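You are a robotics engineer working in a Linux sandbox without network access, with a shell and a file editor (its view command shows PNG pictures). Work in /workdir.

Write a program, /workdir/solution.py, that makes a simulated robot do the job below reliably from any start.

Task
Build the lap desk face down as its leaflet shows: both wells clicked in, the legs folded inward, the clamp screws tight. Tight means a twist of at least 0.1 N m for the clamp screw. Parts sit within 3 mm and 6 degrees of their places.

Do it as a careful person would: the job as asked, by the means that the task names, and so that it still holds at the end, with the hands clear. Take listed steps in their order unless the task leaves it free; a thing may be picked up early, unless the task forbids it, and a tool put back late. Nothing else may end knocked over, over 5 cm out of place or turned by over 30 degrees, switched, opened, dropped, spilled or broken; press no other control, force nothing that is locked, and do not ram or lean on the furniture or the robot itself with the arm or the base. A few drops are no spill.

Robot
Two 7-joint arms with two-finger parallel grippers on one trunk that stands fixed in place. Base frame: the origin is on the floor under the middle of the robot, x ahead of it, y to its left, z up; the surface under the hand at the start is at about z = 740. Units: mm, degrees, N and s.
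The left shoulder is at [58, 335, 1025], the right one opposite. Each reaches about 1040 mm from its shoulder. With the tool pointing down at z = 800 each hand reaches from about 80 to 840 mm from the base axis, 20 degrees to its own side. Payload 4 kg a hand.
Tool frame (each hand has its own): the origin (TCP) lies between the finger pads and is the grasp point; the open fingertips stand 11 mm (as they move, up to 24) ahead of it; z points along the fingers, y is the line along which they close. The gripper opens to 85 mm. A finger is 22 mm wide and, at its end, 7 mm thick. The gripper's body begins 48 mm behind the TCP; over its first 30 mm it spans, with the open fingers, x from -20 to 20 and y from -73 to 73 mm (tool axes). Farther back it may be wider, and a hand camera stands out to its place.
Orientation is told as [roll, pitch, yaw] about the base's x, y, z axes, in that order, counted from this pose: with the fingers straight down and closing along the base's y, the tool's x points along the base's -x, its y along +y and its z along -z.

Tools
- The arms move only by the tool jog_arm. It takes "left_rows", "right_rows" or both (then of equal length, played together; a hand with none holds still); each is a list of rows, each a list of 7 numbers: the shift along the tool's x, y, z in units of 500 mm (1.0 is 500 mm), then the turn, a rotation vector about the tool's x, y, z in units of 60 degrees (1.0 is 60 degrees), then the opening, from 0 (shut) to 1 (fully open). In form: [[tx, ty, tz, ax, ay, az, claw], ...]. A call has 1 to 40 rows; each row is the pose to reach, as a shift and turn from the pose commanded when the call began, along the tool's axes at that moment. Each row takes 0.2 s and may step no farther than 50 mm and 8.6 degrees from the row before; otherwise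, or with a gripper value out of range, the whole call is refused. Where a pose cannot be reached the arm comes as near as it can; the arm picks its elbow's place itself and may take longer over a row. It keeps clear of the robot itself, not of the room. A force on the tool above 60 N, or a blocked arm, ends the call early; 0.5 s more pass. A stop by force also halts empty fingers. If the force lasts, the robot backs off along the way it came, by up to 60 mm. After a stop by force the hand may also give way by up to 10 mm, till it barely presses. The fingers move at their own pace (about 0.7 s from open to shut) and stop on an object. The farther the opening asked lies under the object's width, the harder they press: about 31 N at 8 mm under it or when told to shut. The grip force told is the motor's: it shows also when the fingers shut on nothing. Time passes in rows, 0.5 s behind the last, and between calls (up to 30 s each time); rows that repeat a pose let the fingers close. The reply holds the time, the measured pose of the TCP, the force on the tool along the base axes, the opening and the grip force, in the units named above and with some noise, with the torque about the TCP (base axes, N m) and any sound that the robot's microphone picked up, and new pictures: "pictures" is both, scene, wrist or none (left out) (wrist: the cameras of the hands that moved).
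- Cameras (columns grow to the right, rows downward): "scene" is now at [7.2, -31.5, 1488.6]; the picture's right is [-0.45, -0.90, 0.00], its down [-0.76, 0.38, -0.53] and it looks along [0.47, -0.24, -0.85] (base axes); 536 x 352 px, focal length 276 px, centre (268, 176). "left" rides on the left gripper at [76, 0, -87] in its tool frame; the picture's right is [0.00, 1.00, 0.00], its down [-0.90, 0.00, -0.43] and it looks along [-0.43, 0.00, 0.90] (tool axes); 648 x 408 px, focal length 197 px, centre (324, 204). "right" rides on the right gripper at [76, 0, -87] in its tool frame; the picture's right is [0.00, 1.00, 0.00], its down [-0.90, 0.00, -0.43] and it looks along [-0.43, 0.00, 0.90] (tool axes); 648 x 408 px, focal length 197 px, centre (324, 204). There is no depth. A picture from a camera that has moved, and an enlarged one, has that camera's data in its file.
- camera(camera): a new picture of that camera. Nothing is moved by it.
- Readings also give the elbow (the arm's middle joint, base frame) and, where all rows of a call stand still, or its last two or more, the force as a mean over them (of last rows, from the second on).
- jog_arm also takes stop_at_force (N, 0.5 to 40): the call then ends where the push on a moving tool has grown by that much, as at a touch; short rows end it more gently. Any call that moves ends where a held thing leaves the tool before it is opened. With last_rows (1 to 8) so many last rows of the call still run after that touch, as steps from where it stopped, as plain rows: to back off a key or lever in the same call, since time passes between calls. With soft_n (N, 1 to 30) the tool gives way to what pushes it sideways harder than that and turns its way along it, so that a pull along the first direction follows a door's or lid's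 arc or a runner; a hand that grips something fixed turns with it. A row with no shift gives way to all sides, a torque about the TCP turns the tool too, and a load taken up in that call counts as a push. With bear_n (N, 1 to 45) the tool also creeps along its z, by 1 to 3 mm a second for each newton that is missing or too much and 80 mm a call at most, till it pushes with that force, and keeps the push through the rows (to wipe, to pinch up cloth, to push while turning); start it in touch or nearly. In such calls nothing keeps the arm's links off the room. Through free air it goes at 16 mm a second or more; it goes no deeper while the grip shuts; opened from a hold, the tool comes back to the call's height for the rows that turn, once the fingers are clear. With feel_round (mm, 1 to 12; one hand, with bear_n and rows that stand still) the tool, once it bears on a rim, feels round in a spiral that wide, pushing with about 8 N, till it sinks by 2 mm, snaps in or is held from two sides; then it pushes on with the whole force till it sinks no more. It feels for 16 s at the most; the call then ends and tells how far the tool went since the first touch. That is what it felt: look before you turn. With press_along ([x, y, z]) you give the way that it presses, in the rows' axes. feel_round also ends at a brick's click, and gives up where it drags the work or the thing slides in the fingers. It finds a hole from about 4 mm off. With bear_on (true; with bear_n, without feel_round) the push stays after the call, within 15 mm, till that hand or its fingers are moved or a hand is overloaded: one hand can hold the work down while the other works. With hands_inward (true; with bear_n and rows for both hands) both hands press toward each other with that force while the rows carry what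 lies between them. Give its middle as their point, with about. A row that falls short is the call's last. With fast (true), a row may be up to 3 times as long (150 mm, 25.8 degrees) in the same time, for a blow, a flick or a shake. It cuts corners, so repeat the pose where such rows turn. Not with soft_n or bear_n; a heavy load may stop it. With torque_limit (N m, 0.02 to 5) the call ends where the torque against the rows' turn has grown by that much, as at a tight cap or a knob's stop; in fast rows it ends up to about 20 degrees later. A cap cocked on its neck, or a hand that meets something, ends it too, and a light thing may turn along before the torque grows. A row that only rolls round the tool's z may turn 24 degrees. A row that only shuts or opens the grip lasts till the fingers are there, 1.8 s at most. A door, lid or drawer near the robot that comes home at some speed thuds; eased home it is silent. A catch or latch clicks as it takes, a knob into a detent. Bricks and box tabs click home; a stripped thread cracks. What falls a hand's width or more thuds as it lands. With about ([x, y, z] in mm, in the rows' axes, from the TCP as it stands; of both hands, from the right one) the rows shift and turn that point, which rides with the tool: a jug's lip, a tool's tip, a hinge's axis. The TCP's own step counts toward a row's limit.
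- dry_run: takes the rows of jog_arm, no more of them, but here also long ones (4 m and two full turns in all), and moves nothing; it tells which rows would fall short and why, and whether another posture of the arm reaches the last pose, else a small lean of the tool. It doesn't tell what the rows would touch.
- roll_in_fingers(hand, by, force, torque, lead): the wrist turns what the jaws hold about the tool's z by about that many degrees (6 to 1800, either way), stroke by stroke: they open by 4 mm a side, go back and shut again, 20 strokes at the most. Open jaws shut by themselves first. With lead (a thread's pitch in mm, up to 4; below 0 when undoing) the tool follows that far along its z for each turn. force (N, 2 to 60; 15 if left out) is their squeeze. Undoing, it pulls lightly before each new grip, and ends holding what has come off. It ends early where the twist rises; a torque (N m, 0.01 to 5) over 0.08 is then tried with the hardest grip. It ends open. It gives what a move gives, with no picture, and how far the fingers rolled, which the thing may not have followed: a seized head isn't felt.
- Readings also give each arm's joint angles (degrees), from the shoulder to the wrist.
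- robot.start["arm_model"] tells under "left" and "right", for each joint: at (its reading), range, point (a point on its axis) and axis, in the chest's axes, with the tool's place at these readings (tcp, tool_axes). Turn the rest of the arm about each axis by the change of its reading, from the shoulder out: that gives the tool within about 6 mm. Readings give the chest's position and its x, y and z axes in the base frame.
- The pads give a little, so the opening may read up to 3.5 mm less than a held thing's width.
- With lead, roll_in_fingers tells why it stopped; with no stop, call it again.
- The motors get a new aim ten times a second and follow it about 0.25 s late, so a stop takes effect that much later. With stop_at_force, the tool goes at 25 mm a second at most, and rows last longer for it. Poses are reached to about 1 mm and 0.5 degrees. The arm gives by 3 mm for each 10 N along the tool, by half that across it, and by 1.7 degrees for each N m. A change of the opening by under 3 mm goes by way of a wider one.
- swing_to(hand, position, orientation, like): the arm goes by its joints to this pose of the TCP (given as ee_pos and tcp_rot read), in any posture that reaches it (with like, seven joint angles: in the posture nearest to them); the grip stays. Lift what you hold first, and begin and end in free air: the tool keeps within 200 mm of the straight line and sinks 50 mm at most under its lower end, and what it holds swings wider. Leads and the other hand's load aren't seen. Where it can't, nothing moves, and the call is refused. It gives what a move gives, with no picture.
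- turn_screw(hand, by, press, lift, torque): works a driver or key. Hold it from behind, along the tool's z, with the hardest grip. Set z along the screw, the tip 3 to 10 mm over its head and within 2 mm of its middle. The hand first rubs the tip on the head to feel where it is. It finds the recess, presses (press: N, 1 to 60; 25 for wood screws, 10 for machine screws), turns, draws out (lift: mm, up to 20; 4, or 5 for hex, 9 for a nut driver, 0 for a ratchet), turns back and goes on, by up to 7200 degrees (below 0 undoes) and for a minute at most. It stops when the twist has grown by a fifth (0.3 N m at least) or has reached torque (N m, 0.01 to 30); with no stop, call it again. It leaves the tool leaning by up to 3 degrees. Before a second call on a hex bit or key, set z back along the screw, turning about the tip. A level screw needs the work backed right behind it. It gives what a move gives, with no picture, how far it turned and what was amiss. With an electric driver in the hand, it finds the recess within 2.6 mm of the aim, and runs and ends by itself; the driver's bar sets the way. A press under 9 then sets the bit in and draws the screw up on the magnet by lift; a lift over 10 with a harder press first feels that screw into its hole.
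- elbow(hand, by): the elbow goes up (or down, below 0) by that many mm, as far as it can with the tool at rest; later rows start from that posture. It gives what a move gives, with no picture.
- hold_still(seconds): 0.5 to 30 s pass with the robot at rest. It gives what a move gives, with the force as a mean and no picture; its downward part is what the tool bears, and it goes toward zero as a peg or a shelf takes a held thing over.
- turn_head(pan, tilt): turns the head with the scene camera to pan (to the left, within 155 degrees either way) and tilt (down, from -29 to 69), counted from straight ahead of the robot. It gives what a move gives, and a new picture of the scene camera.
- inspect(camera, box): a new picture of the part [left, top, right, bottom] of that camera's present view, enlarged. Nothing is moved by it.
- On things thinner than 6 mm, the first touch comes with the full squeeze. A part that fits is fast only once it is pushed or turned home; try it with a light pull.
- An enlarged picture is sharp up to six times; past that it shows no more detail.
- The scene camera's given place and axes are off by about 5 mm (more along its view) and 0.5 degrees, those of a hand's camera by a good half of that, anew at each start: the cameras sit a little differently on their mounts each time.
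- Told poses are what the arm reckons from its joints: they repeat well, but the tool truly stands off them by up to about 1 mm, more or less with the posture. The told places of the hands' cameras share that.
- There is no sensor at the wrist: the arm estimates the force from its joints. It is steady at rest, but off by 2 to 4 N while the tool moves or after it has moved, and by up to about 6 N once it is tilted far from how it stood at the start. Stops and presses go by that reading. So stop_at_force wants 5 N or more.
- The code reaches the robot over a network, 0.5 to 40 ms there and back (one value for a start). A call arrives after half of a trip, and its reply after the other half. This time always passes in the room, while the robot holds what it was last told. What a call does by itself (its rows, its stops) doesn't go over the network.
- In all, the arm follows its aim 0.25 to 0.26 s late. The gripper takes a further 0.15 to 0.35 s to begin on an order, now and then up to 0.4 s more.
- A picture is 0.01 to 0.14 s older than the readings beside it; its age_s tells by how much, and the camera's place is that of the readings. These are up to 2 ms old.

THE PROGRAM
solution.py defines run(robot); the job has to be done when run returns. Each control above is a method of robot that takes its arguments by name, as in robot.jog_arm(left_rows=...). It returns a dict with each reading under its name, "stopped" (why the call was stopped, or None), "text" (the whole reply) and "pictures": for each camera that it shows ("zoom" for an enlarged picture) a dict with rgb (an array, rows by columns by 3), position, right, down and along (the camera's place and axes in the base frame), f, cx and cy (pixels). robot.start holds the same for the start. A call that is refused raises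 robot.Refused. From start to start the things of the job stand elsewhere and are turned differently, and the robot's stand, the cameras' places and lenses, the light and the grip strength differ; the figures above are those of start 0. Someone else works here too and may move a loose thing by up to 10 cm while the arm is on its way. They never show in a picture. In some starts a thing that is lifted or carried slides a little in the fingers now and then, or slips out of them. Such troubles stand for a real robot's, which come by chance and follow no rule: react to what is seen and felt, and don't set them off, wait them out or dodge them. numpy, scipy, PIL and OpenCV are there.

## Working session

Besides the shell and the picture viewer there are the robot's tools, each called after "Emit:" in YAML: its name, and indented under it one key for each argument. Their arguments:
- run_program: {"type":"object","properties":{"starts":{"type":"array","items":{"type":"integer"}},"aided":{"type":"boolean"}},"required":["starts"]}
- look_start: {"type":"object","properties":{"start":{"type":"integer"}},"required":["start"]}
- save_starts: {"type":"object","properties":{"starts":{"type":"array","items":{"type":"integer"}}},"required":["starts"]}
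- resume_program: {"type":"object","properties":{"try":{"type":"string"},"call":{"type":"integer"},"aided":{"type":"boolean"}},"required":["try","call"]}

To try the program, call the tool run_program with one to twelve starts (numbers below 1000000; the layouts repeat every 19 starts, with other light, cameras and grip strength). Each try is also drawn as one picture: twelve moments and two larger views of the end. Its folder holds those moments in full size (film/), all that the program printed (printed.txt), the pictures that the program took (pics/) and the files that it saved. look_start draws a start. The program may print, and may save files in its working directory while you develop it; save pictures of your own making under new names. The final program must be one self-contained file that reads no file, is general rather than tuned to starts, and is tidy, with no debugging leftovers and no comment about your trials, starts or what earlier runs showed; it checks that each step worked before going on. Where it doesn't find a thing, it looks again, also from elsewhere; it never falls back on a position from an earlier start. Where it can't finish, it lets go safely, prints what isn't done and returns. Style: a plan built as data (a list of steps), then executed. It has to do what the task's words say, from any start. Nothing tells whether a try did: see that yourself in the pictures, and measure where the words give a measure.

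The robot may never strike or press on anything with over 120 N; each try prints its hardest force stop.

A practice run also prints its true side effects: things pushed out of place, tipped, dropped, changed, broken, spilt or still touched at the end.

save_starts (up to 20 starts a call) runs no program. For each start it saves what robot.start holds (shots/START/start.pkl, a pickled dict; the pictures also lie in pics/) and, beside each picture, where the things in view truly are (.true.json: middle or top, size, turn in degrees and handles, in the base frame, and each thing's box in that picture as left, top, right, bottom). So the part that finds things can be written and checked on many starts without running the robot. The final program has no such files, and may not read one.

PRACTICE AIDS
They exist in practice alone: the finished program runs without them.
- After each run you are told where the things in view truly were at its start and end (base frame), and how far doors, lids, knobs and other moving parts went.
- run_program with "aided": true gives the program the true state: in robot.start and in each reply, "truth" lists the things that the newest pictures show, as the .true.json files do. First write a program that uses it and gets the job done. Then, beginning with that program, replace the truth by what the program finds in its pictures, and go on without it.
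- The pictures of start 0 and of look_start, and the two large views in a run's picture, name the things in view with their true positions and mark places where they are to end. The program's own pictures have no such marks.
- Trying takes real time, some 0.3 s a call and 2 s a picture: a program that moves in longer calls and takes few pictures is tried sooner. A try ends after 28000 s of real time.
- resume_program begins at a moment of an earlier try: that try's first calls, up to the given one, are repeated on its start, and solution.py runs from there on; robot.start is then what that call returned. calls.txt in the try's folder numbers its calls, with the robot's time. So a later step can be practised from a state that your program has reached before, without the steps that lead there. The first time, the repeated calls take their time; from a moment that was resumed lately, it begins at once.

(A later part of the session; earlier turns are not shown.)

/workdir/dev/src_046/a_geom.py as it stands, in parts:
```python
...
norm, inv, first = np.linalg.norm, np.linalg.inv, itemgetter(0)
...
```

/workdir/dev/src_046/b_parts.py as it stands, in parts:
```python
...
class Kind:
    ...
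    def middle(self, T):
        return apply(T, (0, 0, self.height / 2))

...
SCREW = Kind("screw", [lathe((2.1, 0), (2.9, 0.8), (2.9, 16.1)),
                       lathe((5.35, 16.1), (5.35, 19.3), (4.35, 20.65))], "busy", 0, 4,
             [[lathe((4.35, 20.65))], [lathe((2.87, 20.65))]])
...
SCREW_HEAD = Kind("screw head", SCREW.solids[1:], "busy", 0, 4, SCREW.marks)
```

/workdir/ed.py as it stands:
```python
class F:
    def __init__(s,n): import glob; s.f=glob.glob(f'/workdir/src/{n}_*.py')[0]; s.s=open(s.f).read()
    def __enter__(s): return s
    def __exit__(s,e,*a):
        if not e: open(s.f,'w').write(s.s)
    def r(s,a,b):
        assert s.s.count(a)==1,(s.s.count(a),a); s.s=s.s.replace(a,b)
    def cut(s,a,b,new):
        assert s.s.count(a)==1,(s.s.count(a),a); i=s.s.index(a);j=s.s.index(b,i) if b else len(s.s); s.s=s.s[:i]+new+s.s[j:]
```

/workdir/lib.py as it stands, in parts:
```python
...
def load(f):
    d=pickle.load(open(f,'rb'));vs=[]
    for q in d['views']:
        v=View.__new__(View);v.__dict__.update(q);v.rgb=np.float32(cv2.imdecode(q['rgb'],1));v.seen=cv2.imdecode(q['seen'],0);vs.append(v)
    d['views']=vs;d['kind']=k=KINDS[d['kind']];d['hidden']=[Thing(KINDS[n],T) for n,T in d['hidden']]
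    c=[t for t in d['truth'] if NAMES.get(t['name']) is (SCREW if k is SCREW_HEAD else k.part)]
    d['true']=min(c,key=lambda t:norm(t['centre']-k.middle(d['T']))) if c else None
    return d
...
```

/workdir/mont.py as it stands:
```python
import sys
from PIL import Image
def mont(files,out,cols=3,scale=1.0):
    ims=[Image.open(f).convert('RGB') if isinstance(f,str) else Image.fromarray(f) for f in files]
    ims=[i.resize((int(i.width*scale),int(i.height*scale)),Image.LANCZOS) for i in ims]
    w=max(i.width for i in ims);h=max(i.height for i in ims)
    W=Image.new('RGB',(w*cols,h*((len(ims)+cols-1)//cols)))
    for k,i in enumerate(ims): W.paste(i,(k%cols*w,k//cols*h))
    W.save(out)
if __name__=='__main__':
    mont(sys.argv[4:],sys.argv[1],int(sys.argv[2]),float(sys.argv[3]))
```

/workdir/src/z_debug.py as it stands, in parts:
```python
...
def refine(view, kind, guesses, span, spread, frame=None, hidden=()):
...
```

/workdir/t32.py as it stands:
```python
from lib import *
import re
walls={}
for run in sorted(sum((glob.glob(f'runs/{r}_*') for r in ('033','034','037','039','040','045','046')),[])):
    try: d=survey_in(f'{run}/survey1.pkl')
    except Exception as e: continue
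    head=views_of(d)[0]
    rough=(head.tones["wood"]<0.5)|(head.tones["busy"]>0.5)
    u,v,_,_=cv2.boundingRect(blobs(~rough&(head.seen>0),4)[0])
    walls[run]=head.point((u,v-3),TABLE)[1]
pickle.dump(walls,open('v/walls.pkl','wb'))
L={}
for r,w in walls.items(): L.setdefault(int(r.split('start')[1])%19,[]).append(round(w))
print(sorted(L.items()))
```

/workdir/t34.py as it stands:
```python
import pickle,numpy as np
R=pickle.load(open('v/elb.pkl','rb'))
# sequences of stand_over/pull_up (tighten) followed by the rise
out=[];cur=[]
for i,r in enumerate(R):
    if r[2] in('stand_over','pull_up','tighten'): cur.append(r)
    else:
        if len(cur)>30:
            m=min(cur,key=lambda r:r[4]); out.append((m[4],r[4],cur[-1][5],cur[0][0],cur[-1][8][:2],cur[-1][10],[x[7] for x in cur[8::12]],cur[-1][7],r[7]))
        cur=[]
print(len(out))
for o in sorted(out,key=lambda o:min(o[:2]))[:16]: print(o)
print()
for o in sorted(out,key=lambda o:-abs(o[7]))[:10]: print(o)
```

```bash
cd /workdir && n=$(grep -n -m1 "clamp slipped out" runs/047_start129/log.txt | cut -d: -f1); sed -n "$((n-4)),$((n+66))p" runs/047_start129/log.txt | grep -v "CLEAR\|truth\|loose \[\| 3x\[" | cut -c1-250
```

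```text
 357.7 #195    l jog_a 5x[0.0, -0.0, -46.0, -0.0, 0.0, -0.0, 0.0]  p[661.9, 131.3, 811.7] r[0.0, 0.0, -134.4] F[0.7, 2.3, -1.1] T0.25 g39.9/19.7 q3,7=-0.6,-64.1 ey228
 357.7 #195 == insert clamp 2
 363.9 #196    l swing   p[589.4, 60.5, 824.3] r[-0.1, -0.1, 112.0] F[0.5, 1.7, 0.2] T0.18 g0.0/16.6 q3,7=-1.6,40.0 ey192 stopped (left hand): the held thing left the tool; the commanded pose is now the measured one
 363.9 #196 !! insert the clamp slipped out of the fingers
 363.9 #196 !! fit the clamp slipped out of the fingers
 363.9 #196 == look_over_table
 370.9 #197    l swing   p[479.5, 365.4, 1180.4] r[0.2, 0.0, -89.9] F[2.0, 0.0, -1.1] T0.23 g0.0/16.4 q3,7=1.7,-84.6 ey343
 373.0 #205 == fit clamp 2
 373.0 #205 == check_seat clamp 2
 390.5 #206    l swing   p[504.5, 9.8, 823.7] r[0.2, -0.1, -0.6] F[-0.3, 0.7, -0.4] T0.23 g0.0/16.2 q3,7=-2.2,143.2 ey166
 391.6 #208 SEE 040 see_board board s1.00 mid[ 452.82 -130.56  745.93] ypr[-90.21   0.01  -0.01] d[ 1.32 -0.55 -0.07] TRUE [452, -131, 755] y-90 t0
 391.6 #209 SEE 041 check_seat clamp s0.45 mid[500.75   9.27 767.04] ypr[-90.78   0.86   0.22] d[-4.58  0.02  0.3 ] TRUE [401, 10, 767] y-90 t0
 391.6 #209 == choose clamp 2
 391.6 #209    chose left [500.77   9.33 762.74 -90.78   0.86   0.22] [500.66   8.94 788.74 179.22   0.22  -0.86] 54
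 391.6 #209 == pick left  
 401.8 #210    l swing   p[500.2, 8.7, 834.7] r[0.2, -0.1, 179.1] F[0.1, 0.2, 0.0] T0.06 g0.0/16.7 q3,7=0.8,-34.3 ey162
 404.5 #212    l jog_a 2x[0.0, 0.0, 0.0, 0.0, 0.0, 0.0, 54.0]  p[500.7, 9.0, 835.1] r[-0.8, 0.4, 179.1] F[0.1, 0.3, 0.9] T0.16 g53.5/0.0 q3,7=1.5,-35.2 ey158
 404.5 #213 SEE 042 see_loose clamp s0.51 mid[509.25   9.04 767.16] ypr[-89.39   0.86   0.22] d[ 8.5  -0.23  0.12] TRUE [593, 64, 744] y-144 t0
 404.5 #213 SEE 043 see_loose clamp s0.49 mid[506.54   9.81 762.  ] ypr[-89.46   1.3   -7.53] d[ 1.23  0.13 -0.24] TRUE [593, 64, 744] y-144 t0
 412.9 #214    l jog_a 2x[8.5, 0.3, 9.9, 0.0, -0.0, -1.4, 54.0]  p[509.3, 8.8, 825.1] r[-0.8, 0.4, -179.6] F[0.4, 0.1, 0.6] T0.17 g53.5/0.1 q3,7=1.9,-35.8 ey154
 415.2 #215    l jog_a 9x[-0.1, 0.5, 36.0, 0.0, -0.0, 0.0, 54.0] {'stop_at_force': 7} p[509.1, 9.0, 788.8] r[-0.9, 0.4, -179.6] F[1.2, 0.3, -0.5] T0.18 g53.5/0.0 q3,7=1.8,-35.7 ey145
 417.1 #216    l jog_a 2x[0.0, 0.0, 0.0, 0.0, 0.0, 0.0, 0.0]  p[509.7, 6.2, 792.9] r[-0.5, 0.5, -179.7] F[0.1, -0.8, 5.2] T0.12 g0.0/16.4 q3,7=1.7,-35.7 ey146
 419.3 #217    l jog_a 2x[0.0, 0.0, 0.0, 0.0, 0.0, 0.0, 54.0]  p[509.7, 6.2, 792.7] r[-0.5, 0.5, -179.7] F[0.4, 1.8, -1.4] T0.2 g54.0/0.1 q3,7=1.7,-35.7 ey146
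 419.3 #217 !! pick the fingers did not get the clamp
 419.3 #217 !! fit the fingers did not get the clamp
 419.3 #217 == look_over_table
 420.2 #218    l jog_a 2x[0.1, -0.1, -13.3, -0.0, 0.0, 0.0, 54.0]  p[509.1, 8.4, 802.1] r[-1.0, 0.1, -179.7] F[0.6, 2.2, -0.5] T0.02 g54.0/0.0 q3,7=1.8,-35.7 ey148
 424.7 #220    l swing   p[479.7, 365.1, 1180.2] r[-0.2, -0.1, -90.0] F[1.3, 0.2, -1.4] T0.09 g54.0/0.0 q3,7=1.6,-84.6 ey343
 426.8 #228 == calibrate_hand left
 432.0 #229    l swing   p[452.5, -123.0, 879.8] r[-0.1, -0.1, -119.4] F[1.7, 1.4, -0.6] T0.08 g54.0/0.1 q3,7=0.9,-109.0 ey99
 434.5 #231    l jog_a 2x[0.0, 0.0, 0.0, 0.0, 0.0, 0.0, 85.0]  p[452.8, -122.7, 880.3] r[-0.1, -0.2, -119.3] F[2.4, 1.8, -0.2] T0.17 g85.3/0.0 q3,7=0.9,-109.0 ey99
 440.7 #233    l swing   p[452.9, -122.8, 880.3] r[-0.3, 0.0, 130.7] F[0.9, 1.9, -0.1] T0.29 g85.3/0.0 q3,7=-1.1,-0.4 ey102
 448.2 #236    l swing   p[453.0, -122.8, 880.0] r[-0.1, -0.1, 20.5] F[1.1, 1.2, -0.6] T0.18 g85.3/0.1 q3,7=0.6,110.8 ey100
 449.3 #238 SEE 044 calibrate_hand board s0.98 mid[ 453.96 -123.23  745.96] ypr[-89.01  -0.01   0.01] d[ 0.96 -0.5   4.46] TRUE [453, -123, 755] y-89 t0
 449.3 #238 SEE 045 calibrate_hand board s0.98 mid[ 453.95 -122.97  745.99] ypr[-89.03   0.13   0.05] d[ 0.95 -0.25  4.48] TRUE [453, -123, 755] y-89 t0
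 449.3 #238 SEE 046 calibrate_hand board s0.95 mid[ 453.9  -123.19  745.99] ypr[-89.02   0.04  -0.07] d[ 0.91 -0.47  4.48] TRUE [453, -123, 755] y-89 t0
 449.3 #238    cal [ 73.38  -0.23 -85.03  89.97   0.11 -25.48] [ 453.94 -123.08  740.    -89.01    0.04   -0.01]
 449.3 #238 == look_from_hand left
 457.9 #239    l swing   p[540.0, 149.8, 1080.2] r[0.3, 0.2, 180.0] F[0.4, -0.1, 0.0] T0.05 g85.3/0.1 q3,7=1.8,-19.6 ey264
 459.1 #246 == look_from_hand right
 463.4 #247    l swing   p[480.1, 365.2, 1180.0] r[0.2, -0.2, -89.9] F[2.7, 0.6, -1.9] T0.07 g85.3/0.1 q3,7=1.8,-84.5 ey343
 470.8 #249    r swing   p[539.8, -210.5, 1079.9] r[0.1, -0.1, -180.0] F[3.5, -1.3, 1.5] T-0.07 g48.1/0.2 q3,7=0.8,-13.6 ey-291
 473.4 #251    r jog_a 2x[0.0, 0.0, 0.0, 0.0, 0.0, 0.0, 85.0]  p[539.7, -209.6, 1080.0] r[0.1, -0.1, -180.0] F[1.8, -1.4, 1.1] T-0.05 g85.3/0.1 q3,7=0.7,-13.7 ey-290
 473.4 #257 == fit clamp 2
 473.4 #257 == choose clamp 2
```

```bash
cd /workdir; cat > t37.py <<'E'
from lib import *
import re
R={}
for f in sorted(sum((glob.glob(f'runs/{a}_*/log.txt') for a in '03[2-9] 04*'.split()),[])):
    r=f[:-8]; prev=''
    for l in open(f):
        m=re.search(r'SEE (\d+) check_seat (.*) s(\S+) mid',l)
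        if m and 'check_seat '+m[2] not in prev and os.path.exists(f'{r}/see{m[1]}.pkl'):
            try: d=load(f'{r}/see{m[1]}.pkl')
            except Exception as e: continue
            k=d['kind']; goal=d['guesses'][0]; t=d['true']
            ref=SCREW if k is SCREW_HEAD else k
            e=norm((ref.middle(goal)-t['centre'])) if t else 99
            T,s=refine(d['views'][0],k,[goal],max(8,k.radius/6),(1,1,.5,2*bool(k.period),1,1))
            R.setdefault(k.name,[]).append((r[5:]+'/'+m[1],round(float(e),1),round(s,2),round(float(norm(k.middle(T)-k.middle(goal))),1)))
        prev=l
for k,v in R.items():
    g=sorted((x for x in v if x[1]<3),key=lambda x:x[2]); b=sorted((x for x in v if x[1]>16),key=lambda x:-x[2]); m=sorted((x for x in v if 3<=x[1]<=16),key=lambda x:x[2])
    print(k,'good',len(g),g[:5],'\n   empty',len(b),[x[2:] for x in b[:14]],'\n   askew',len(m),[x[1:] for x in m[:8]])
E
time python3 t37.py; python3 mont.py v/m.png 3 1 runs/047_start129/see04[123].png
```

```text
pen well good 88 [('032_start10/009', 1.1, 1.0, 0.7), ('032_start11/009', 1.2, 1.0, 0.7), ('032_start12/009', 0.9, 1.0, 0.6), ('032_start13/016', 0.9, 1.0, 0.7), ('032_start14/009', 0.9, 1.0, 0.7)] 
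   empty 12 [(0.31, 3.2), (0.29, 3.1), (0.24, 3.1), (0.23, 4.7), (0.22, 4.9), (0.21, 4.9), (0.2, 5.1), (0.2, 5.1), (0.2, 5.1), (0.2, 4.5), (0.2, 4.8), (0.18, 4.4)] 
   askew 2 [(14.2, 0.29, 4.8), (8.7, 0.36, 5.6)]
crayon well good 84 [('033_start5/031', 2.6, 0.91, 0.7), ('034_start43/014', 1.6, 0.97, 0.2), ('037_start51/014', 2.6, 0.97, 0.8), ('037_start54/014', 1.7, 0.97, 0.3), ('039_start59/014', 1.4, 0.97, 0.0)] 
   empty 12 [(0.56, 5.0), (0.51, 4.9), (0.5, 4.9), (0.49, 5.0), (0.47, 5.0), (0.47, 4.8), (0.46, 4.9), (0.46, 5.0), (0.45, 4.9), (0.45, 4.9), (0.44, 5.1), (0.44, 4.9)] 
   askew 0 []
leg good 166 [('045_start132/021', 1.0, 0.57, 0.8), ('039_start63/034', 0.5, 0.6, 0.8), ('032_start18/021', 0.3, 0.61, 0.6), ('034_start41/028', 0.6, 0.61, 0.9), ('034_start48/026', 1.0, 0.62, 0.6)] 
   empty 20 [(0.48, 18.7), (0.27, 21.1), (0.25, 17.3), (0.21, 16.2), (0.2, 18.2), (0.1, 18.0), (0.09, 14.3), (0.09, 13.6), (0.08, 13.9), (0.08, 14.9), (0.07, 14.0), (0.06, 14.1), (0.06, 12.2), (0.06, 6.3)] 
   askew 20 [(14.0, 0.63, 9.9), (5.0, 0.63, 4.2), (3.1, 0.64, 3.6), (6.8, 0.68, 6.8), (7.0, 0.7, 7.1), (3.2, 0.71, 2.7), (3.4, 0.71, 3.2), (5.2, 0.71, 5.2)]
clamp good 265 [('037_start54/037', 1.0, 0.71, 0.8), ('037_start51/044', 1.2, 0.73, 1.1), ('032_start11/040', 1.1, 0.74, 0.9), ('037_start49/041', 0.7, 0.75, 0.9), ('047_start136/044', 0.6, 0.75, 0.7)] 
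   empty 18 [(0.46, 4.6), (0.45, 4.8), (0.45, 4.5), (0.45, 4.6), (0.44, 4.6), (0.42, 4.7), (0.42, 4.7), (0.41, 4.7), (0.41, 4.9), (0.41, 4.9), (0.4, 4.6), (0.4, 4.8), (0.4, 4.6), (0.39, 4.8)] 
   askew 0 []
screw head good 240 [('047_start140/135', 1.3, 0.57, 0.2), ('032_start10/158', 0.5, 0.59, 0.8), ('045_start121/158', 1.1, 0.61, 0.2), ('039_start64/135', 0.6, 0.63, 0.4), ('047_start133/141', 1.0, 0.65, 0.3)] 
   empty 12 [(0.22, 5.5), (0.16, 5.7), (0.14, 6.4), (0.14, 6.3), (0.14, 6.2), (0.14, 6.2), (0.13, 5.8), (0.13, 6.4), (0.13, 5.2), (0.12, 6.2), (0.12, 6.1), (0.12, 3.4)] 
   askew 0 []
real	0m35.729s
user	0m33.287s
sys	0m1.218s
```

View /workdir/v/m.png

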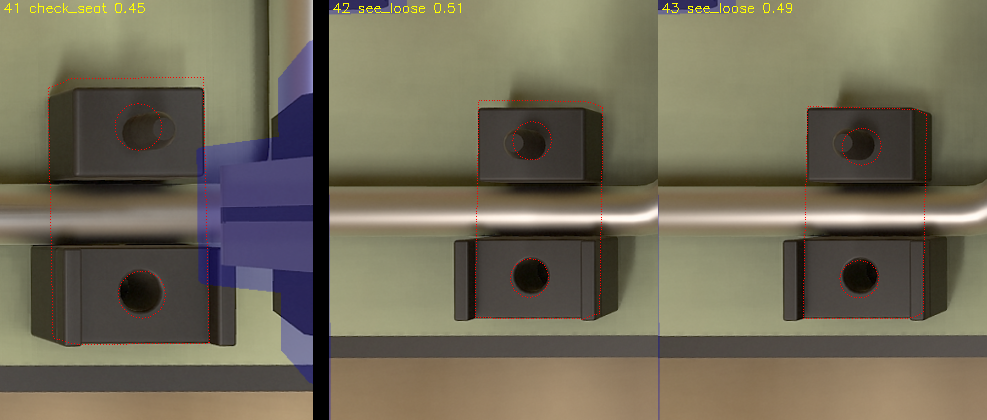

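```bash
cd /workdir && cat > t38.py <<'E'
import re,glob,numpy as np
def nums(s): return np.array([float(x) for x in re.findall(r'-?\d+\.?\d*',s)])
R={}
for f in sorted(sum((glob.glob(f'runs/{a}_*/log.txt') for a in '03[3-9] 04*'.split()),[])):
    G={}
    for l in open(f):
        m=re.search(r'#(\d+) SEE (\d+) (see_lo\w+) (.*) s(\S+) mid\[(.*?)\].*?(?:TRUE \[(.*?)\] y\S+ t(\d+))?$',l.strip())
        if m:
            e=np.linalg.norm(nums(m[6])-nums(m[7])) if m[7] else 99
            G.setdefault((m[1],m[3]),[]).append((float(m[5]),m[4],round(float(e),1),m[8],f[5:-8].replace('start','')+'/'+m[2]))
    for (c,fn),v in G.items():
        b=max(v); R.setdefault((fn,b[1]),[]).append((b[0],*b[2:]))
for k,v in sorted(R.items()):
    g=sorted(x for x in v if x[1]<4.5); b=sorted((x for x in v if x[1]>12),reverse=True)
    print(k,len(g),'low',g[:5],'\n      false',len(b),b[:4])
E
python3 t38.py
```

```text
('see_load', 'LYING') 16 low [(0.72, 3.8, '3', '045_121/155'), (0.73, 1.9, '1', '037_51/091'), (0.75, 3.3, '3', '039_61/116'), (0.77, 2.3, '1', '045_125/156'), (0.79, 3.3, '2', '034_45/148')] 
      false 0 []
('see_load', 'clamp') 225 low [(0.73, 1.6, '0', '039_64/061'), (0.77, 0.8, '1', '047_129/049'), (0.77, 1.7, '0', '034_41/052'), (0.78, 0.2, '0', '037_53/057'), (0.78, 1.0, '1', '045_125/038')] 
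      false 0 []
('see_load', 'crayon well') 74 low [(0.92, 1.2, '0', '047_136/011'), (0.94, 0.9, '1', '040_72/016'), (0.95, 1.0, '0', '047_134/010'), (0.95, 2.3, '0', '034_41/012'), (0.97, 0.5, '0', '033_0/013')] 
      false 0 []
('see_load', 'leg') 164 low [(0.71, 1.6, '1', '046_121/025'), (0.71, 3.4, '1', '047_142/025'), (0.71, 3.8, '0', '046_133/044'), (0.73, 1.2, '3', '046_124/032'), (0.74, 2.2, '3', '046_121/033')] 
      false 0 []
('see_load', 'pen well') 79 low [(0.93, 1.2, '0', '040_70/024'), (0.96, 1.6, '0', '037_51/005'), (0.96, 1.9, '0', '045_121/005'), (0.97, 0.5, '0', '039_58/005'), (0.97, 0.7, '0', '039_64/005')] 
      false 0 []
('see_load', 'screw') 199 low [(0.6, 3.4, '9', '034_46/117'), (0.61, 1.0, '1', '034_45/121'), (0.64, 0.4, '1', '037_54/072'), (0.64, 1.0, '1', '045_121/123'), (0.64, 1.5, '1', '037_51/079')] 
      false 0 []
('see_loose', 'LYING') 59 low [(0.42, 2.1, '76', '033_5/100'), (0.47, 1.7, '80', '039_64/128'), (0.47, 2.2, '80', '039_64/084'), (0.48, 1.6, '80', '047_133/134'), (0.5, 1.7, '76', '033_5/121')] 
      false 12 [(0.27, 211.4, '0', '033_2/130'), (0.25, 268.1, '0', '033_3/091'), (0.24, 293.0, '0', '033_2/112'), (0.22, 269.0, '0', '033_5/119')]
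('see_loose', 'clamp') 255 low [(0.66, 0.6, '0', '047_136/039'), (0.69, 0.5, '0', '034_42/039'), (0.69, 0.7, '0', '033_8/050'), (0.69, 0.8, '0', '039_57/079'), (0.69, 0.9, '0', '039_58/078')] 
      false 12 [(0.51, 102.8, '0', '047_129/042'), (0.49, 54.5, '20', '033_2/059'), (0.48, 108.4, '0', '033_7/036'), (0.47, 119.4, '0', '033_2/046')]
('see_loose', 'crayon well') 93 low [(0.47, 3.3, '110', '039_66/024'), (0.54, 1.4, '180', '033_5/021'), (0.57, 1.6, '180', '033_5/025'), (0.75, 2.8, '110', '040_73/044'), (0.75, 3.6, '110', '040_73/022')] 
      false 28 [(0.8, 21.8, '62', '040_70/043'), (0.78, 12.2, '110', '040_73/038'), (0.77, 17.6, '110', '040_73/054'), (0.76, 16.0, '110', '040_73/040')]
('see_loose', 'leg') 188 low [(0.54, 1.3, '0', '037_51/025'), (0.56, 1.6, '0', '034_44/016'), (0.6, 1.0, '0', '046_133/034'), (0.6, 1.0, '0', '047_133/023'), (0.61, 1.7, '0', '045_130/026')] 
      false 4 [(0.43, 12.3, '8', '033_8/035'), (0.11, 74.0, '0', '045_130/025'), (0.11, 50.3, '0', '047_135/022'), (0.05, 70.4, '0', '033_8/028')]
('see_loose', 'pen well') 95 low [(0.46, 1.1, '180', '033_1/007'), (0.77, 0.6, '26', '040_70/020'), (0.85, 0.7, '2', '040_67/009'), (0.86, 0.9, '0', '046_127/004'), (0.87, 0.2, '0', '034_49/004')] 
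      false 8 [(0.17, 605.5, '15', '033_13/020'), (0.12, 368.6, '15', '033_13/022'), (0.1, 56.7, '0', '040_68/004'), (0.04, 55.8, '0', '039_66/004')]
('see_loose', 'screw') 212 low [(0.55, 0.7, '0', '034_41/151'), (0.61, 0.7, '0', '034_45/118'), (0.61, 1.3, '0', '045_121/120'), (0.63, 0.7, '0', '039_63/096'), (0.64, 0.9, '0', '039_60/105')] 
      false 12 [(0.3, 261.5, '0', '033_2/127'), (0.28, 282.2, '0', '033_2/125'), (0.21, 377.8, '0', '033_2/120'), (0.21, 256.9, '0', '033_7/095')]
```

```bash
cd /workdir && cat > e22.py <<'E'
from ed import F
with F('b') as f:
    f.r('''for x in (-12.55, 12.55)]])''','''for x in (-12.55, 12.55)]], least=0.57)''')
    f.r('''"busy", 0, 4, SCREW.marks)''','''"busy", 0, 4, SCREW.marks, least=0.38)''')
E
python3 e22.py && ./mk.sh final && python3 lint.py; sed -i "s/('033','034','037','039','040','045','046')/('047',)/" t32.py; python3 t32.py >/dev/null; python3 t33.py | head -6; python3 t34.py | head -5; grep -h CLEAR runs/047_*/log.txt | awk '{print $4}' | sort -n | head -5 | tr '\n' ' '; grep -h CLEAR runs/047_*/log.txt | sed 's/.*wall //' | sort -n | head -5 | tr '\n' ' '; cat st2.py | head -30
```

```text
1515 solution.py
undefined []
unused ['__post_init__', '_', '__init__']
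attrs never read []
long [] lines 1515
[]
('047_start143', 93, 'pick', 'jog_a', 108, 117, 0, -1.5, [651.0, -408.0, 766.0], 86, -88)
('047_start143', 3, 'look_over_table', 'elbow', 121, 177, 0, -33.7, [470.0, -272.0, 1034.0], 223, 0)
('047_start141', 3, 'look_over_table', 'elbow', 123, 183, 0, -33.8, [481.0, -254.0, 1026.0], 241, 0)
('047_start128', 3, 'look_over_table', 'elbow', 132, 191, 0, -46.9, [424.0, -180.0, 1087.0], 313, 0)
('047_start139', 52, 'pick', 'jog_a', 136, 142, 0, -0.4, [477.0, -447.0, 776.0], 98, -105)
('047_start135', 118, 'pick', 'jog_a', 139, 143, 0, 0.4, [376.0, -356.0, 765.0], 137, 71)
0

2 2 2 2 2 16 load leg 17 load None 17 load leg 21 load leg 30 load leg import re,sys,glob,numpy as np
np.set_printoptions(precision=1,suppress=True,linewidth=220)
def nums(s): return np.array([float(x) for x in re.findall(r'-?\d+\.?\d*',s)])
for d in sorted(glob.glob(f'runs/{sys.argv[1]}_*')):
    L=open(d+'/log.txt').read().split('\n'); tot=[];ys=None;cmd=0;g=0
    for i,l in enumerate(L):
        m=re.search(r'SEE (\d+) (see_load|see_loose|check_seat) (.*) s(\S+) mid\[(.*?)\] ypr\[(.*?)\] d\[(.*?)\] ?(.*)',l)
        if m:
            dd=nums(m[7]);a=nums(m[6]);t=nums(m[8])
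            lim={'see_load':3,'see_loose':7,'check_seat':1.3}[m[2]]
            last=m[2]!='see_load' or ' load [' in L[i+1]
            if last and not (m[3]=='LYING' and m[2]=='see_loose') and (np.linalg.norm(dd)>lim or abs(a[1:]).max()>3 or float(m[4])<.5 or (len(t)>4 and t[4]>2)): print(d[9:],m[1],m[2],m[3],m[4],nums(m[5]),a,dd,m[8])
        if '== tighten' in l: ys=None;tot.append([0,0]);cmd=0
        m=re.search(r'x\[0.0, 0.0, 0.0, -?0.0, -?0.0, (\S+), 0.0\].* g\S+/(\S+)',l)
        if m and tot: cmd+=float(m[1]);g=float(m[2])
        m=re.search(r'see_screw.*ypr\[(.*?)\].*TRUE \[.*\] y(\S+)',l)
        if m:
            y=float(m[2])-nums(m[1])[0]
            if ys is not None:
                k=(ys-y-cmd+300)%360-300; tot[-1][0]+=cmd+k; tot[-1][1]=g
            ys=y;cmd=0
    print(d[5:],'turns',' '.join(f'{a:.0f}@{g:.0f}' for a,g in tot))
```

```bash
cd /workdir && sed -i "s/('stand_over','pull_up','tighten')/('stand_over','pull_up','tighten','turn_back')/" t34.py; python3 t34.py | head -6 | cut -c1-170; grep -h -A1 CLEAR runs/047_*/log.txt | grep CLEAR | awk '$4<14' | sed 's/.*CLEAR //' | awk '{print $1,$8,$12}' | sort | uniq -c | sort -k2,2n | head; grep -c " elbow " runs/047_*/log.txt | tr '\n' ' '; grep -B2 -A5 " elbow " runs/047_start128/log.txt | grep -v CLEAR | sed -n 22,50p | cut -c1-200; cat ends.py
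```

```text
26
(141, 289, 292, '047_start128', [400.0, -109.0], -57, [51.2, 18.1, 11.5, 11.6, 10.3, 10.3, -14.0], 2.5, 2.5)
(190, 231, 290, '047_start128', [504.0, -105.0], 124, [61.6, 61.6, -33.3, -33.6, -33.8, -34.1, -34.5], -18.2, -18.8)
(198, 270, 223, '047_start143', [398.0, -231.0], 87, [56.5, 45.7, 42.7, 42.9, 42.6, 42.4, -2.7], 20.3, 22.7)
(203, 305, 246, '047_start129', [507.0, -269.0], 61, [59.2, 54.2, 57.2, 55.3, 59.7, -10.1, -12.3], 20.9, 22.2)
(206, 246, 222, '047_start141', [388.0, -231.0], 116, [55.0, 48.7, 48.9, 48.7, 49.1, -5.0, -4.6], 11.8, 13.1)
      2 2 783 None
     16 2 784 None
      4 3 785 None
     20 3 784 None
      1 4 779 clamp
      1 5 786 None
      3 7 788 None
      1 8 789 None
      2 8 790 None
      2 9 791 None
runs/047_start128/log.txt:7 runs/047_start129/log.txt:4 runs/047_start133/log.txt:6 runs/047_start134/log.txt:2 runs/047_start135/log.txt:7 runs/047_start136/log.txt:4 runs/047_start138/log.txt:4 runs/047_start139/log.txt:5 runs/047_start140/log.txt:6 runs/047_start141/log.txt:6 runs/047_start142/log.txt:6 runs/047_start143/log.txt:7 --
1086.9 #618 == pick right  
1088.1 #619    r jog_a 3x[-0.0, 0.0, -20.1, -0.0, -0.0, 0.0, 19.0]  p[504.5, -105.1, 816.8] r[0.0, -0.1, 123.6] F[0.2, -0.7, -1.7] T-0.11 g19.1/0.0 q3,7=-18.8,-97.2 ey-263
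1089.2 #620    r elbow  {'by': 400} p[504.5, -105.0, 816.3] r[0.0, -0.1, 123.6] F[0.8, -0.4, -1.2] T-0.16 g19.1/0.0 q3,7=-10.7,-91.1 ey-241 right hand out of reach, approached as far as the arm can: r
1094.5 #621    r swing   p[653.8, -172.0, 824.3] r[0.1, -0.1, -165.2] F[-1.0, -0.7, -0.5] T0.03 g19.1/0.1 q3,7=-0.2,-0.2 ey-250
1095.7 #622    r jog_a 3x[0.0, 0.0, 0.0, 0.0, 0.0, 0.0, 19.0]  p[653.8, -172.0, 824.6] r[0.1, 0.0, -165.2] F[-0.8, -0.4, -1.0] T0.04 g19.1/0.1 q3,7=-0.2,-0.3 ey-250
1097.0 #623    r jog_a 2x[0.0, 0.0, 0.0, 0.0, 0.0, 0.0, 24.6]  p[653.8, -172.0, 824.6] r[0.1, 0.0, -165.2] F[-0.9, -0.5, -0.9] T0.04 g23.9/0.0 q3,7=-0.2,-0.3 ey-250
1097.0 #624 SEE 133 see_loose screw s0.86 mid[ 652.27 -172.25  750.45] ypr[-0.14  0.    0.  ] d[-1.56 -0.    0.13] TRUE [652, -172, 751] y167 t0
--
1272.2 #732    r jog_a 2x[0.0, 0.0, 0.0, 0.0, 0.0, 0.0, 19.0]  p[400.4, -109.4, 796.0] r[-0.2, 0.1, -42.2] F[-0.4, 0.1, -1.4] T0.01 g19.1/0.1 q3,7=-26.0,79.4 ey-271
1273.4 #733    r jog_a 2x[0.0, 0.0, 0.0, 0.0, 0.0, -45.0, 19.0]  p[400.9, -109.2, 796.0] r[0.0, -0.1, 2.6] F[0.0, -1.6, -1.0] T0.15 g19.1/0.1 q3,7=-55.8,99.3 ey-353
1275.6 #734    r elbow  {'by': 400} p[400.7, -109.2, 796.3] r[0.0, -0.2, 2.5] F[0.0, -1.2, -1.1] T0.11 g19.1/0.0 q3,7=-14.0,135.4 ey-240 right hand out of reach, approached as far as the arm can: row 
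1275.6 #735 SEE 154 see_board board s1.00 mid[445.66  45.47 746.08] ypr[-87.36  -0.01   0.01] d[-0.12  0.41  0.08] TRUE [445, 46, 755] y-87 t0
1275.6 #736 SEE 155 see_screw screw head s0.75 mid[ 400.58 -109.54  765.09] ypr[-87.36  -0.01   0.01] d[-0.18 -0.17  0.  ] TRUE [400, -109, 765] y66 t0
1275.6 #736 proud -0.20 same 0.946 [ 0.03 -0.34 21.16]
1275.6 #736 == pull_up screw 4
1277.3 #737    r jog_a 2x[0.0, 0.0, 0.0, 0.0, 0.0, 0.0, 0.0]  p[400.6, -109.4, 796.3] r[0.0, -0.2, 2.5] F[-0.7, -2.2, -0.9] T0.11 g10.5/33.7 q3,7=-14.0,135.3 ey-240
"""ends.py RUN: last close-up of each screw while it was tightened"""
import sys, glob, json, cv2, numpy as np
rows=[]
for d in sorted(glob.glob(f'runs/{sys.argv[1]}_start*'), key=lambda d:int(d.split('start')[1])):
    fs=sorted(glob.glob(d+'/pics/*_zoom.json'), key=lambda f:int(f.split('/')[-1].split('_')[0]))
    groups=[]
    for f in fs:
        j=json.load(open(f)); p=np.array(j.get('position') or j['camera']['position'])
        if p[2]>920: continue
        if groups and np.linalg.norm(p-groups[-1][-1][1])<8: groups[-1].append((f,p))
        else: groups.append([(f,p)])
    g=[g for g in groups if len(g)>=4]
    ims=[]
    for x in g[:4]:
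        im=cv2.imread(x[-1][0][:-4]+'png'); h,w=im.shape[:2]
        im=cv2.resize(im[:, (w-h)//2:(w+h)//2],(160,160),interpolation=cv2.INTER_AREA)
        im=np.uint8((im/255)**.7*255); cv2.putText(im,f"{d.split('start')[1]} n{len(x)}",(2,12),0,.45,(0,255,255)); ims.append(im)
    print(d,[len(x) for x in g])
    rows.append(np.hstack(ims+[np.zeros((160,160,3),np.uint8)]*(4-len(ims))))
if len(rows)%2: rows.append(rows[0]*0)
cv2.imwrite('v/ends.png',np.vstack([np.hstack(rows[i:i+2]) for i in range(0,len(rows),2)]))
```

```bash
cd /workdir && grep -B3 -A2 "CLEAR 4 .*clamp" runs/047_*/log.txt | cut -c1-220; grep -A1 "CLEAR [5-9] \|CLEAR 1[0-3] " runs/047_*/log.txt | cut -c1-150 | head -24; python3 st2.py 047 | cut -c1-150 | tail -50
```

```text
runs/047_start129/log.txt- 571.8 #307    l jog_a 2x[0.0, 0.0, 0.0, 0.0, 0.0, 0.0, 0.0]  p[802.1, 66.1, 766.4] r[0.1, -24.0, 5.6] F[1.3, 3.0, -0.7] T0.06 g39.9/20.4 q3,7=0.1,140.8 ey176
runs/047_start129/log.txt- 573.3 #308    l jog_a 5x[-18.7, 0.0, -42.0, 0.0, 0.0, 0.0, 0.0]  p[802.2, 66.0, 812.0] r[0.0, -23.9, 5.7] F[0.7, 0.6, -1.8] T0.19 g39.9/19.8 q3,7=-0.9,142.1 ey182
runs/047_start129/log.txt- 573.3 #308 == insert clamp 4
runs/047_start129/log.txt: 573.3 #308 CLEAR 4 at 0.50 [760.0, 59.0, 779.0] low 779 wall 532 load clamp
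runs/047_start129/log.txt- 575.2 #309    l swing   p[690.0, 78.3, 816.5] r[0.1, 0.1, 5.7] F[1.2, 1.6, -0.4] T0.22 g39.9/19.4 q3,7=-2.1,151.7 ey200
runs/047_start129/log.txt- 576.4 #310    l jog_a 3x[0.0, -0.0, 0.0, -0.0, 0.0, 0.0, 0.0]  p[689.9, 78.3, 816.6] r[0.1, 0.0, 5.7] F[1.3, 1.3, -0.2] T0.14 g39.9/20.0 q3,7=-2.1,151.7 ey200
runs/047_start128/log.txt: 861.4 #489 CLEAR 9 at 0.00 [390.0, 199.0, 790.0] low 790 wall 578 load None
runs/047_start128/log.txt- 867.3 #490    l swing   p[479.8, 365.4, 1180.0] r[-0.2, -0.2, -90.2] F[-0.2, 0.9, 0.2] T-0.04 g19.1/0.1 q3,7=3.8,-83.8 ey34
--
runs/047_start128/log.txt:1089.2 #620 CLEAR 11 at 0.03 [503.0, -112.0, 792.0] low 792 wall 247 load None
runs/047_start128/log.txt-1094.5 #621    r swing   p[653.8, -172.0, 824.3] r[0.1, -0.1, -165.2] F[-1.0, -0.7, -0.5] T0.03 g19.1/0.1 q3,7=-0.2,-0.2 ey-
--
runs/047_start128/log.txt:1321.2 #744 CLEAR 5 at 0.00 [407.0, -105.0, 786.0] low 786 wall 81 load None
runs/047_start128/log.txt-1325.2 #745    r swing   p[479.4, -365.9, 1180.6] r[0.2, 0.1, -89.7] F[1.4, -0.3, -1.0] T-0.09 g19.1/0.1 q3,7=2.0,95.9 ey-34
--
runs/047_start129/log.txt: 849.5 #456 CLEAR 7 at 0.03 [397.0, 25.0, 788.0] low 788 wall 342 load None
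runs/047_start129/log.txt- 853.6 #457    l swing   p[582.4, -99.6, 824.6] r[0.0, -0.2, 134.9] F[-0.6, 2.2, -1.0] T0.21 g19.5/0.1 q3,7=0.5,5.9 ey96
--
runs/047_start129/log.txt:1418.7 #747 CLEAR 13 at 0.00 [494.0, -253.0, 784.0] low 784 wall 200 load None
runs/047_start129/log.txt-1419.4 #748    r swing   p[505.9, -269.9, 808.0] r[0.2, 0.0, -179.0] F[1.8, -1.0, -3.1] T-0.23 g18.9/0.1 q3,7=-0.3,-7.1 ey-3
--
runs/047_start133/log.txt: 405.5 #230 CLEAR 13 at 1.00 [293.0, 56.0, 795.0] low 795 wall 476 load None
runs/047_start133/log.txt- 412.3 #231    l swing   p[292.5, 47.1, 819.0] r[0.2, -0.1, 176.3] F[0.6, 0.4, 1.3] T-0.05 g18.4/0.1 q3,7=0.1,-46.1 ey180
--
runs/047_start133/log.txt: 591.0 #342 CLEAR 7 at 0.00 [300.0, 53.0, 788.0] low 788 wall 462 load None
runs/047_start133/log.txt- 593.5 #343    l swing   p[504.2, 0.0, 824.0] r[0.0, -0.2, 150.1] F[-0.4, 1.1, 1.0] T-0.1 g19.2/0.0 q3,7=-0.5,-6.9 ey157
--
runs/047_start133/log.txt: 884.6 #511 CLEAR 13 at 0.00 [259.0, -267.0, 784.0] low 784 wall 213 load None
runs/047_start133/log.txt- 885.3 #512    l swing   p[270.8, -258.3, 808.0] r[-0.1, 0.1, 175.9] F[0.4, 0.7, 0.3] T-0.2 g19.2/0.1 q3,7=-0.1,-66.3 ey6
--
start128 004 see_loose pen well 0.00 [ 644.2 -101.7  753.2] [-0.6  0.   0. ] [  0.7 -10.1   0. ] TRUE [601, -13, 753] y-113 t0
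047_start128 turns 2536@34 2175@34 2175@34 2175@34
start129 029 see_load leg 0.63 [ 451.1 -210.3  801.4] [89.4 -3.5  2. ] [ 0.   0.1 -1.8] TRUE [451, -211, 802] y89 t1
start129 041 check_seat clamp 0.45 [500.8   9.3 767. ] [-90.8   0.9   0.2] [-4.6  0.   0.3] TRUE [401, 10, 767] y-90 t0
start129 042 see_loose clamp 0.51 [509.2   9.  767.2] [-89.4   0.9   0.2] [ 8.5 -0.2  0.1] TRUE [593, 64, 744] y-144 t0
start129 043 see_loose clamp 0.49 [506.5   9.8 762. ] [-89.5   1.3  -7.5] [ 1.2  0.1 -0.2] TRUE [593, 64, 744] y-144 t0
047_start129 turns 2169@20 2169@20 2168@20 2168@20
start133 025 see_load leg 0.75 [ 329.1 -189.   797. ] [86.9  3.8 -0.1] [-1.7 -0.2 -5.9] TRUE [329, -189, 797] y87 t4
start133 049 see_load clamp 0.77 [ 379.4 -251.8  812.9] [-93.9   0.    3.8] [0.4 0.1 0.2] TRUE [378, -252, 813] y86 t0
start133 082 see_loose screw 0.00 [495.1  11.2 750.3] [0. 0. 0.] [-8.8 11.7  0. ] TRUE [292, 47, 765] y10 t0
start133 133 see_loose screw 0.31 [541.  -99.  750.3] [107.   0.   0.] [ 3.5 -3.8  0. ] TRUE [541, -94, 744] y59 t80
start133 135 see_loose screw 0.26 [499.7 -63.1 750.3] [90.  0.  0.] [-0.3 11.9 -0. ] TRUE [500, -76, 744] y35 t80
start133 138 see_load LYING 0.85 [ 374.4 -265.3  816.8] [ 28.5 -79.2  -2.2] [ 0.5  0.3 -0.4] TRUE [375, -266, 817] y10 t3
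047_start133 turns 2175@41 2175@41 2175@41 2175@40
start134 016 see_load leg 0.54 [345.   20.2 802.6] [-92.    1.6  -3.5] [ 9.8  0.1 -0.5] TRUE [335, 20, 801] y-92 t2
start134 034 check_seat clamp 0.85 [283.5  81.6 767.5] [-92.6   0.3  -0.4] [-0.9 -0.1  1.1] TRUE [284, 81, 767] y-92 t0
047_start134 turns 2172@30 2171@30 2170@30 2170@29
start135 022 see_loose leg 0.11 [ 384.5 -360.4  745. ] [-19.4   0.    0. ] [14.2  5.5  0. ] TRUE [432, -377, 745] y-19 t0
047_start135 turns 4698@26 2172@25 2533@26 2172@26
start136 023 see_load leg 0.77 [ 381.5 -124.1  799.3] [85.5  2.9 -0. ] [-0.4  0.2 -3.7] TRUE [382, -124, 803] y85 t0
start136 029 see_load clamp 0.81 [346.7  99.1 812.6] [-94.8   0.2  -3. ] [-0.1  0.2  0.1] TRUE [347, 99, 813] y-95 t0
start136 041 see_load clamp 0.85 [ 324.  -179.8  813.1] [-94.6  -0.   -3.2] [-0.5  0.1  0.3] TRUE [325, -180, 813] y85 t0
047_start136 turns 2889@23 2167@22 2167@22 2167@23
047_start138 turns 2171@26 2169@26 2170@26 2167@26
start139 023 see_load leg 0.88 [388.7 -17.9 796.8] [-94.1   4.    0.3] [-0.5  0.2 -6.2] TRUE [390, -18, 798] y-94 t4
start139 029 see_load leg 0.76 [ 377.9 -176.7  799.8] [85.7  3.2 -0.5] [ 0.1  0.  -3.3] TRUE [378, -177, 803] y86 t0
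047_start139 turns 2170@27 2533@27 2171@27 2171@27
start140 042 see_load clamp 0.80 [ 288.1 -165.   813.5] [-91.6  -0.1  -3.1] [-0.7 -0.   0.8] TRUE [289, -164, 813] y-91 t0
start140 048 see_load clamp 0.84 [ 393.  -167.4  814.3] [88.9 -0.2 -3. ] [0.5 0.1 0.6] TRUE [394, -168, 814] y-91 t0
start140 100 see_loose screw 0.00 [478.4  18.  750.3] [0.4 0.  0. ] [-13.2 -13.6   0. ] TRUE [513, 93, 744] y-52 t80
start140 129 see_loose screw 0.34 [508.6  83.2 750.3] [-111.4    0.     0. ] [ -2.6 -10.6   0. ] TRUE [513, 93, 744] y-52 t80
start140 132 see_load LYING 0.81 [ 385.1 -182.5  816.8] [ 22.9 -77.8   3.7] [-0.1  0.1 -0.3] TRUE [386, -182, 817] y43 t2
047_start140 turns 2179@41 2183@42 2180@42 2178@41
047_start141 turns 2176@40 2176@40 2175@40 2176@40
start142 025 see_load leg 0.71 [ 386.7 -179.4  799.6] [89.9  3.4  0.7] [-0.3  0.  -3.6] TRUE [387, -180, 803] y89 t1
start142 051 check_seat clamp 0.97 [ 437.9 -238.8  768. ] [-90.8   0.5   0.2] [0.4 0.8 1.4] TRUE [438, -240, 767] y89 t0
047_start142 turns 2181@44 2179@34 2181@44 2180@44
start143 016 see_load leg 0.75 [336.6  -1.6 796.7] [-86.7  -4.2  -2.1] [-0.6 -0.4 -6.5] TRUE [337, -1, 801] y-87 t2
start143 022 see_load leg 0.72 [ 346.2 -160.8  796.5] [92.8 -3.9 -2.3] [ 0.5  0.5 -6.1] TRUE [346, -161, 801] y93 t2
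047_start143 turns 2167@23 2169@23 2166@23 2168@23
```

```bash
cd /workdir && grep "proud\|see_screw\|== pull\|== tighten\|inserted\|check_seat screw" runs/047_start135/log.txt | sed -n 9,44p | cut -c1-170; grep -n "#29[0-9] \|#30[0-9] " runs/047_start135/log.txt | grep " [rl] " | cut -c1-190 | head -14
```

```text
 402.4 #229    inserted True
 403.6 #230 == check_seat screw 1
 405.7 #234 SEE 059 check_seat screw head s0.80 mid[435.12  89.49 771.21] ypr[-85.91   0.01   0.04] d[ 0.28 -0.08  0.05] TRUE [435, 89, 771] y129 t0
 405.7 #234 == tighten screw 1
 419.1 #238 SEE 061 see_screw screw head s0.81 mid[435.02  89.72 771.13] ypr[-85.82   0.    -0.01] d[-0.01  0.09  0.  ] TRUE [435, 89, 771] y129 t0
 419.1 #238 proud 6.19 same 0.000 [-0.38  0.13 37.96]
 427.1 #245 SEE 063 see_screw screw head s0.81 mid[435.26  89.85 771.  ] ypr[-85.87  -0.    -0.01] d[-0.04  0.12  0.  ] TRUE [435, 89, 771] y129 t0
 427.1 #245 proud 6.15 same 0.825 [-0.07  0.02 14.11]
 463.1 #267 SEE 065 see_screw screw head s0.73 mid[432.94  90.12 770.74] ypr[-85.95  -0.    -0.02] d[-1.07  0.59  0.  ] TRUE [434, 89, 769] y174 t0
 463.1 #267 proud 4.82 same 0.282 [ 1.92  0.27 16.26]
 498.6 #289 SEE 067 see_screw screw head s0.64 mid[431.88  88.97 769.9 ] ypr[-85.76   0.01  -0.  ] d[-1.15 -0.64  0.  ] TRUE [434, 89, 767] y-142 t0
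 498.6 #289 proud 3.27 same 0.317 [ 1.92 -0.61 17.32]
 536.0 #312 SEE 069 see_screw screw head s0.73 mid[431.83  89.86 767.5 ] ypr[-85.78  -0.02  -0.03] d[ 0.12 -0.1   0.  ] TRUE [433, 89, 766] y-103 t0
 536.0 #312 proud 3.42 same 0.307 [ 1.49  0.33 17.62]
 573.8 #335 SEE 071 see_screw screw head s0.68 mid[428.84  88.92 767.99] ypr[-85.6   -0.01  -0.02] d[-1.33 -0.41  0.  ] TRUE [431, 88, 765] y117 t0
 573.8 #335 proud 1.62 same 0.216 [ 2.07 -0.74 19.19]
 595.8 #350 SEE 073 see_screw screw head s0.66 mid[429.43  88.9  766.04] ypr[-85.1   -0.02  -0.02] d[0.92 0.17 0.  ] TRUE [430, 88, 765] y115 t0
 595.8 #350 proud 2.84 same 0.907 [ 1.84 -0.15 18.31]
 632.6 #373 SEE 075 see_screw screw head s0.71 mid[426.29  89.23 767.38] ypr[-85.33  -0.    -0.02] d[-0.89  0.31  0.  ] TRUE [428, 88, 765] y114 t0
 632.6 #373 proud 1.70 same 0.920 [ 1.73  0.79 19.34]
 655.3 #388 SEE 077 see_screw screw head s0.71 mid[426.12  89.31 766.14] ypr[-84.75  -0.02  -0.02] d[0.53 0.93 0.  ] TRUE [426, 88, 765] y113 t0
 655.3 #388 proud 2.49 same 0.946 [ 2.28  0.44 18.54]
 677.4 #403 SEE 079 see_screw screw head s0.71 mid[423.63  88.82 766.86] ypr[-84.39  -0.02  -0.03] d[-0.54 -0.1   0.  ] TRUE [425, 88, 765] y113 t0
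 677.4 #403 proud 1.77 same 0.947 [ 1.8  -0.54 19.14]
 700.4 #418 SEE 081 see_screw screw head s0.70 mid[422.37  88.86 766.61] ypr[-84.41   0.01  -0.02] d[-0.41  0.05  0.  ] TRUE [423, 88, 765] y112 t0
 700.4 #418 proud 1.22 same 0.962 [ 1.86  0.5  20.11]
 708.5 #425 SEE 083 see_screw screw head s0.70 mid[421.77  88.68 766.1 ] ypr[-84.32   0.01  -0.01] d[-0.47  0.12  0.  ] TRUE [422, 88, 765] y112 t0
 708.5 #425 proud 0.62 same 0.969 [ 1.5   0.52 19.68]
 708.5 #425 == pull_up screw 1
 801.8 #453    inserted True
 803.2 #454 == check_seat screw 2
 805.2 #458 SEE 090 check_seat screw head s0.84 mid[318.88  76.9  771.43] ypr[-84.06   0.31  -0.03] d[-0.27 -0.12  0.13] TRUE [319, 77, 771] y102 t0
 805.2 #458 == tighten screw 2
 812.6 #462 SEE 092 see_screw screw head s0.70 mid[319.22  77.1  770.93] ypr[-83.96   0.01   0.02] d[-0.    0.04  0.  ] TRUE [319, 77, 771] y102 t0
 812.6 #462 proud 6.20 same 0.126 [ 0.34  0.06 38.24]
 820.4 #469 SEE 094 see_screw screw head s0.79 mid[319.42  77.11 771.07] ypr[-83.97   0.01   0.01] d[0.03 0.22 0.  ] TRUE [319, 77, 771] y102 t0
420: 499.8 #290    r jog_a 2x[2.0, -0.5, 0.0, 0.0, -0.0, 0.0, 19.0]  p[433.0, 89.2, 795.5] r[-0.1, 0.0, 4.1] F[-1.0, -1.0, 1.1] T-0.04 g18.7/0.2 q3,7=-44.4,106.2 ey-182
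421: 501.1 #291    r jog_a 2x[0.0, 0.0, 0.0, 0.0, 0.0, 0.0, 0.0]  p[433.0, 89.2, 795.7] r[-0.1, 0.0, 4.1] F[-1.0, -1.3, 2.3] T0.01 g10.8/25.8 q3,7=-44.4,106.2 ey-182
422: 503.3 #292    r jog_a 6x[0.0, 0.0, 0.0, 0.0, 0.0, 135.0, 0.0]  p[432.5, 89.2, 795.4] r[0.0, -0.1, -130.9] F[-0.8, -2.7, 1.0] T0.1 g10.8/26.1 q3,7=51.3,33.9 ey12
424: 504.8 #293    r jog_a 2x[0.0, 0.0, 0.0, 0.0, 0.0, 0.0, 19.0]  p[433.5, 89.2, 795.4] r[-0.1, -0.2, -131.1] F[0.1, -1.9, 1.2] T0.0 g18.7/0.0 q3,7=51.1,33.7 ey12
425: 507.0 #294    r jog_a 6x[0.0, 0.0, 0.0, -0.0, -0.0, -135.0, 19.0]  p[433.8, 89.7, 795.6] r[0.1, -0.2, 4.5] F[-0.1, -0.2, 2.5] T-0.06 g18.7/0.6 q3,7=-44.3,106.6 ey-182
426: 508.3 #295    r jog_a 2x[0.0, 0.0, 0.0, 0.0, 0.0, 0.0, 0.0]  p[433.0, 89.4, 796.0] r[0.1, -0.2, 4.0] F[-0.3, 0.1, 1.0] T0.07 g10.8/24.9 q3,7=-44.1,106.1 ey-182
427: 510.5 #296    r jog_a 6x[0.0, 0.0, 0.0, 0.0, 0.0, 135.0, 0.0]  p[432.8, 89.2, 795.7] r[0.0, -0.2, -131.0] F[-0.8, -3.9, 0.4] T-0.16 g10.3/25.5 q3,7=51.5,33.9 ey12
429: 511.8 #297    r jog_a 2x[0.0, 0.0, 0.0, 0.0, 0.0, 0.0, 19.0]  p[432.8, 89.3, 795.7] r[0.0, -0.2, -131.0] F[1.0, 0.8, 0.7] T0.05 g19.1/0.1 q3,7=51.3,33.8 ey12
430: 514.2 #298    r jog_a 6x[0.0, 0.0, 0.0, -0.0, -0.0, -135.0, 19.0]  p[433.2, 89.1, 796.2] r[0.0, -0.2, 4.3] F[1.3, -1.0, 1.5] T0.04 g19.1/0.0 q3,7=-44.4,106.2 ey-182
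431: 515.7 #299    r jog_a 2x[0.0, 0.0, 0.0, 0.0, 0.0, 0.0, 0.0]  p[433.3, 89.9, 796.0] r[0.1, -0.3, 4.3] F[-0.1, 0.9, 0.0] T0.0 g10.8/25.7 q3,7=-44.3,106.2 ey-182
432: 517.9 #300    r jog_a 6x[0.0, 0.0, 0.0, 0.0, 0.0, 135.0, 0.0]  p[432.2, 89.0, 795.3] r[-0.2, 0.1, -131.2] F[-1.9, -2.6, 1.2] T-0.04 g10.3/25.8 q3,7=51.4,34.0 ey11
434: 519.4 #301    r jog_a 2x[0.0, 0.0, 0.0, 0.0, 0.0, 0.0, 19.0]  p[433.2, 89.1, 795.4] r[-0.1, 0.1, -131.1] F[0.1, -0.7, 0.4] T0.04 g19.6/0.0 q3,7=51.2,34.0 ey11
435: 521.6 #302    r jog_a 6x[0.0, 0.0, 0.0, -0.0, -0.0, -135.0, 19.0]  p[432.7, 89.3, 796.3] r[0.0, -0.2, 4.3] F[1.5, -2.0, 1.9] T-0.06 g19.6/0.1 q3,7=-44.7,106.0 ey-183
436: 522.9 #303    r jog_a 2x[0.0, 0.0, 0.0, 0.0, 0.0, 0.0, 0.0]  p[432.8, 89.6, 796.1] r[0.0, -0.2, 4.1] F[1.0, 1.4, 1.3] T-0.05 g10.3/25.4 q3,7=-44.5,106.0 ey-182
```

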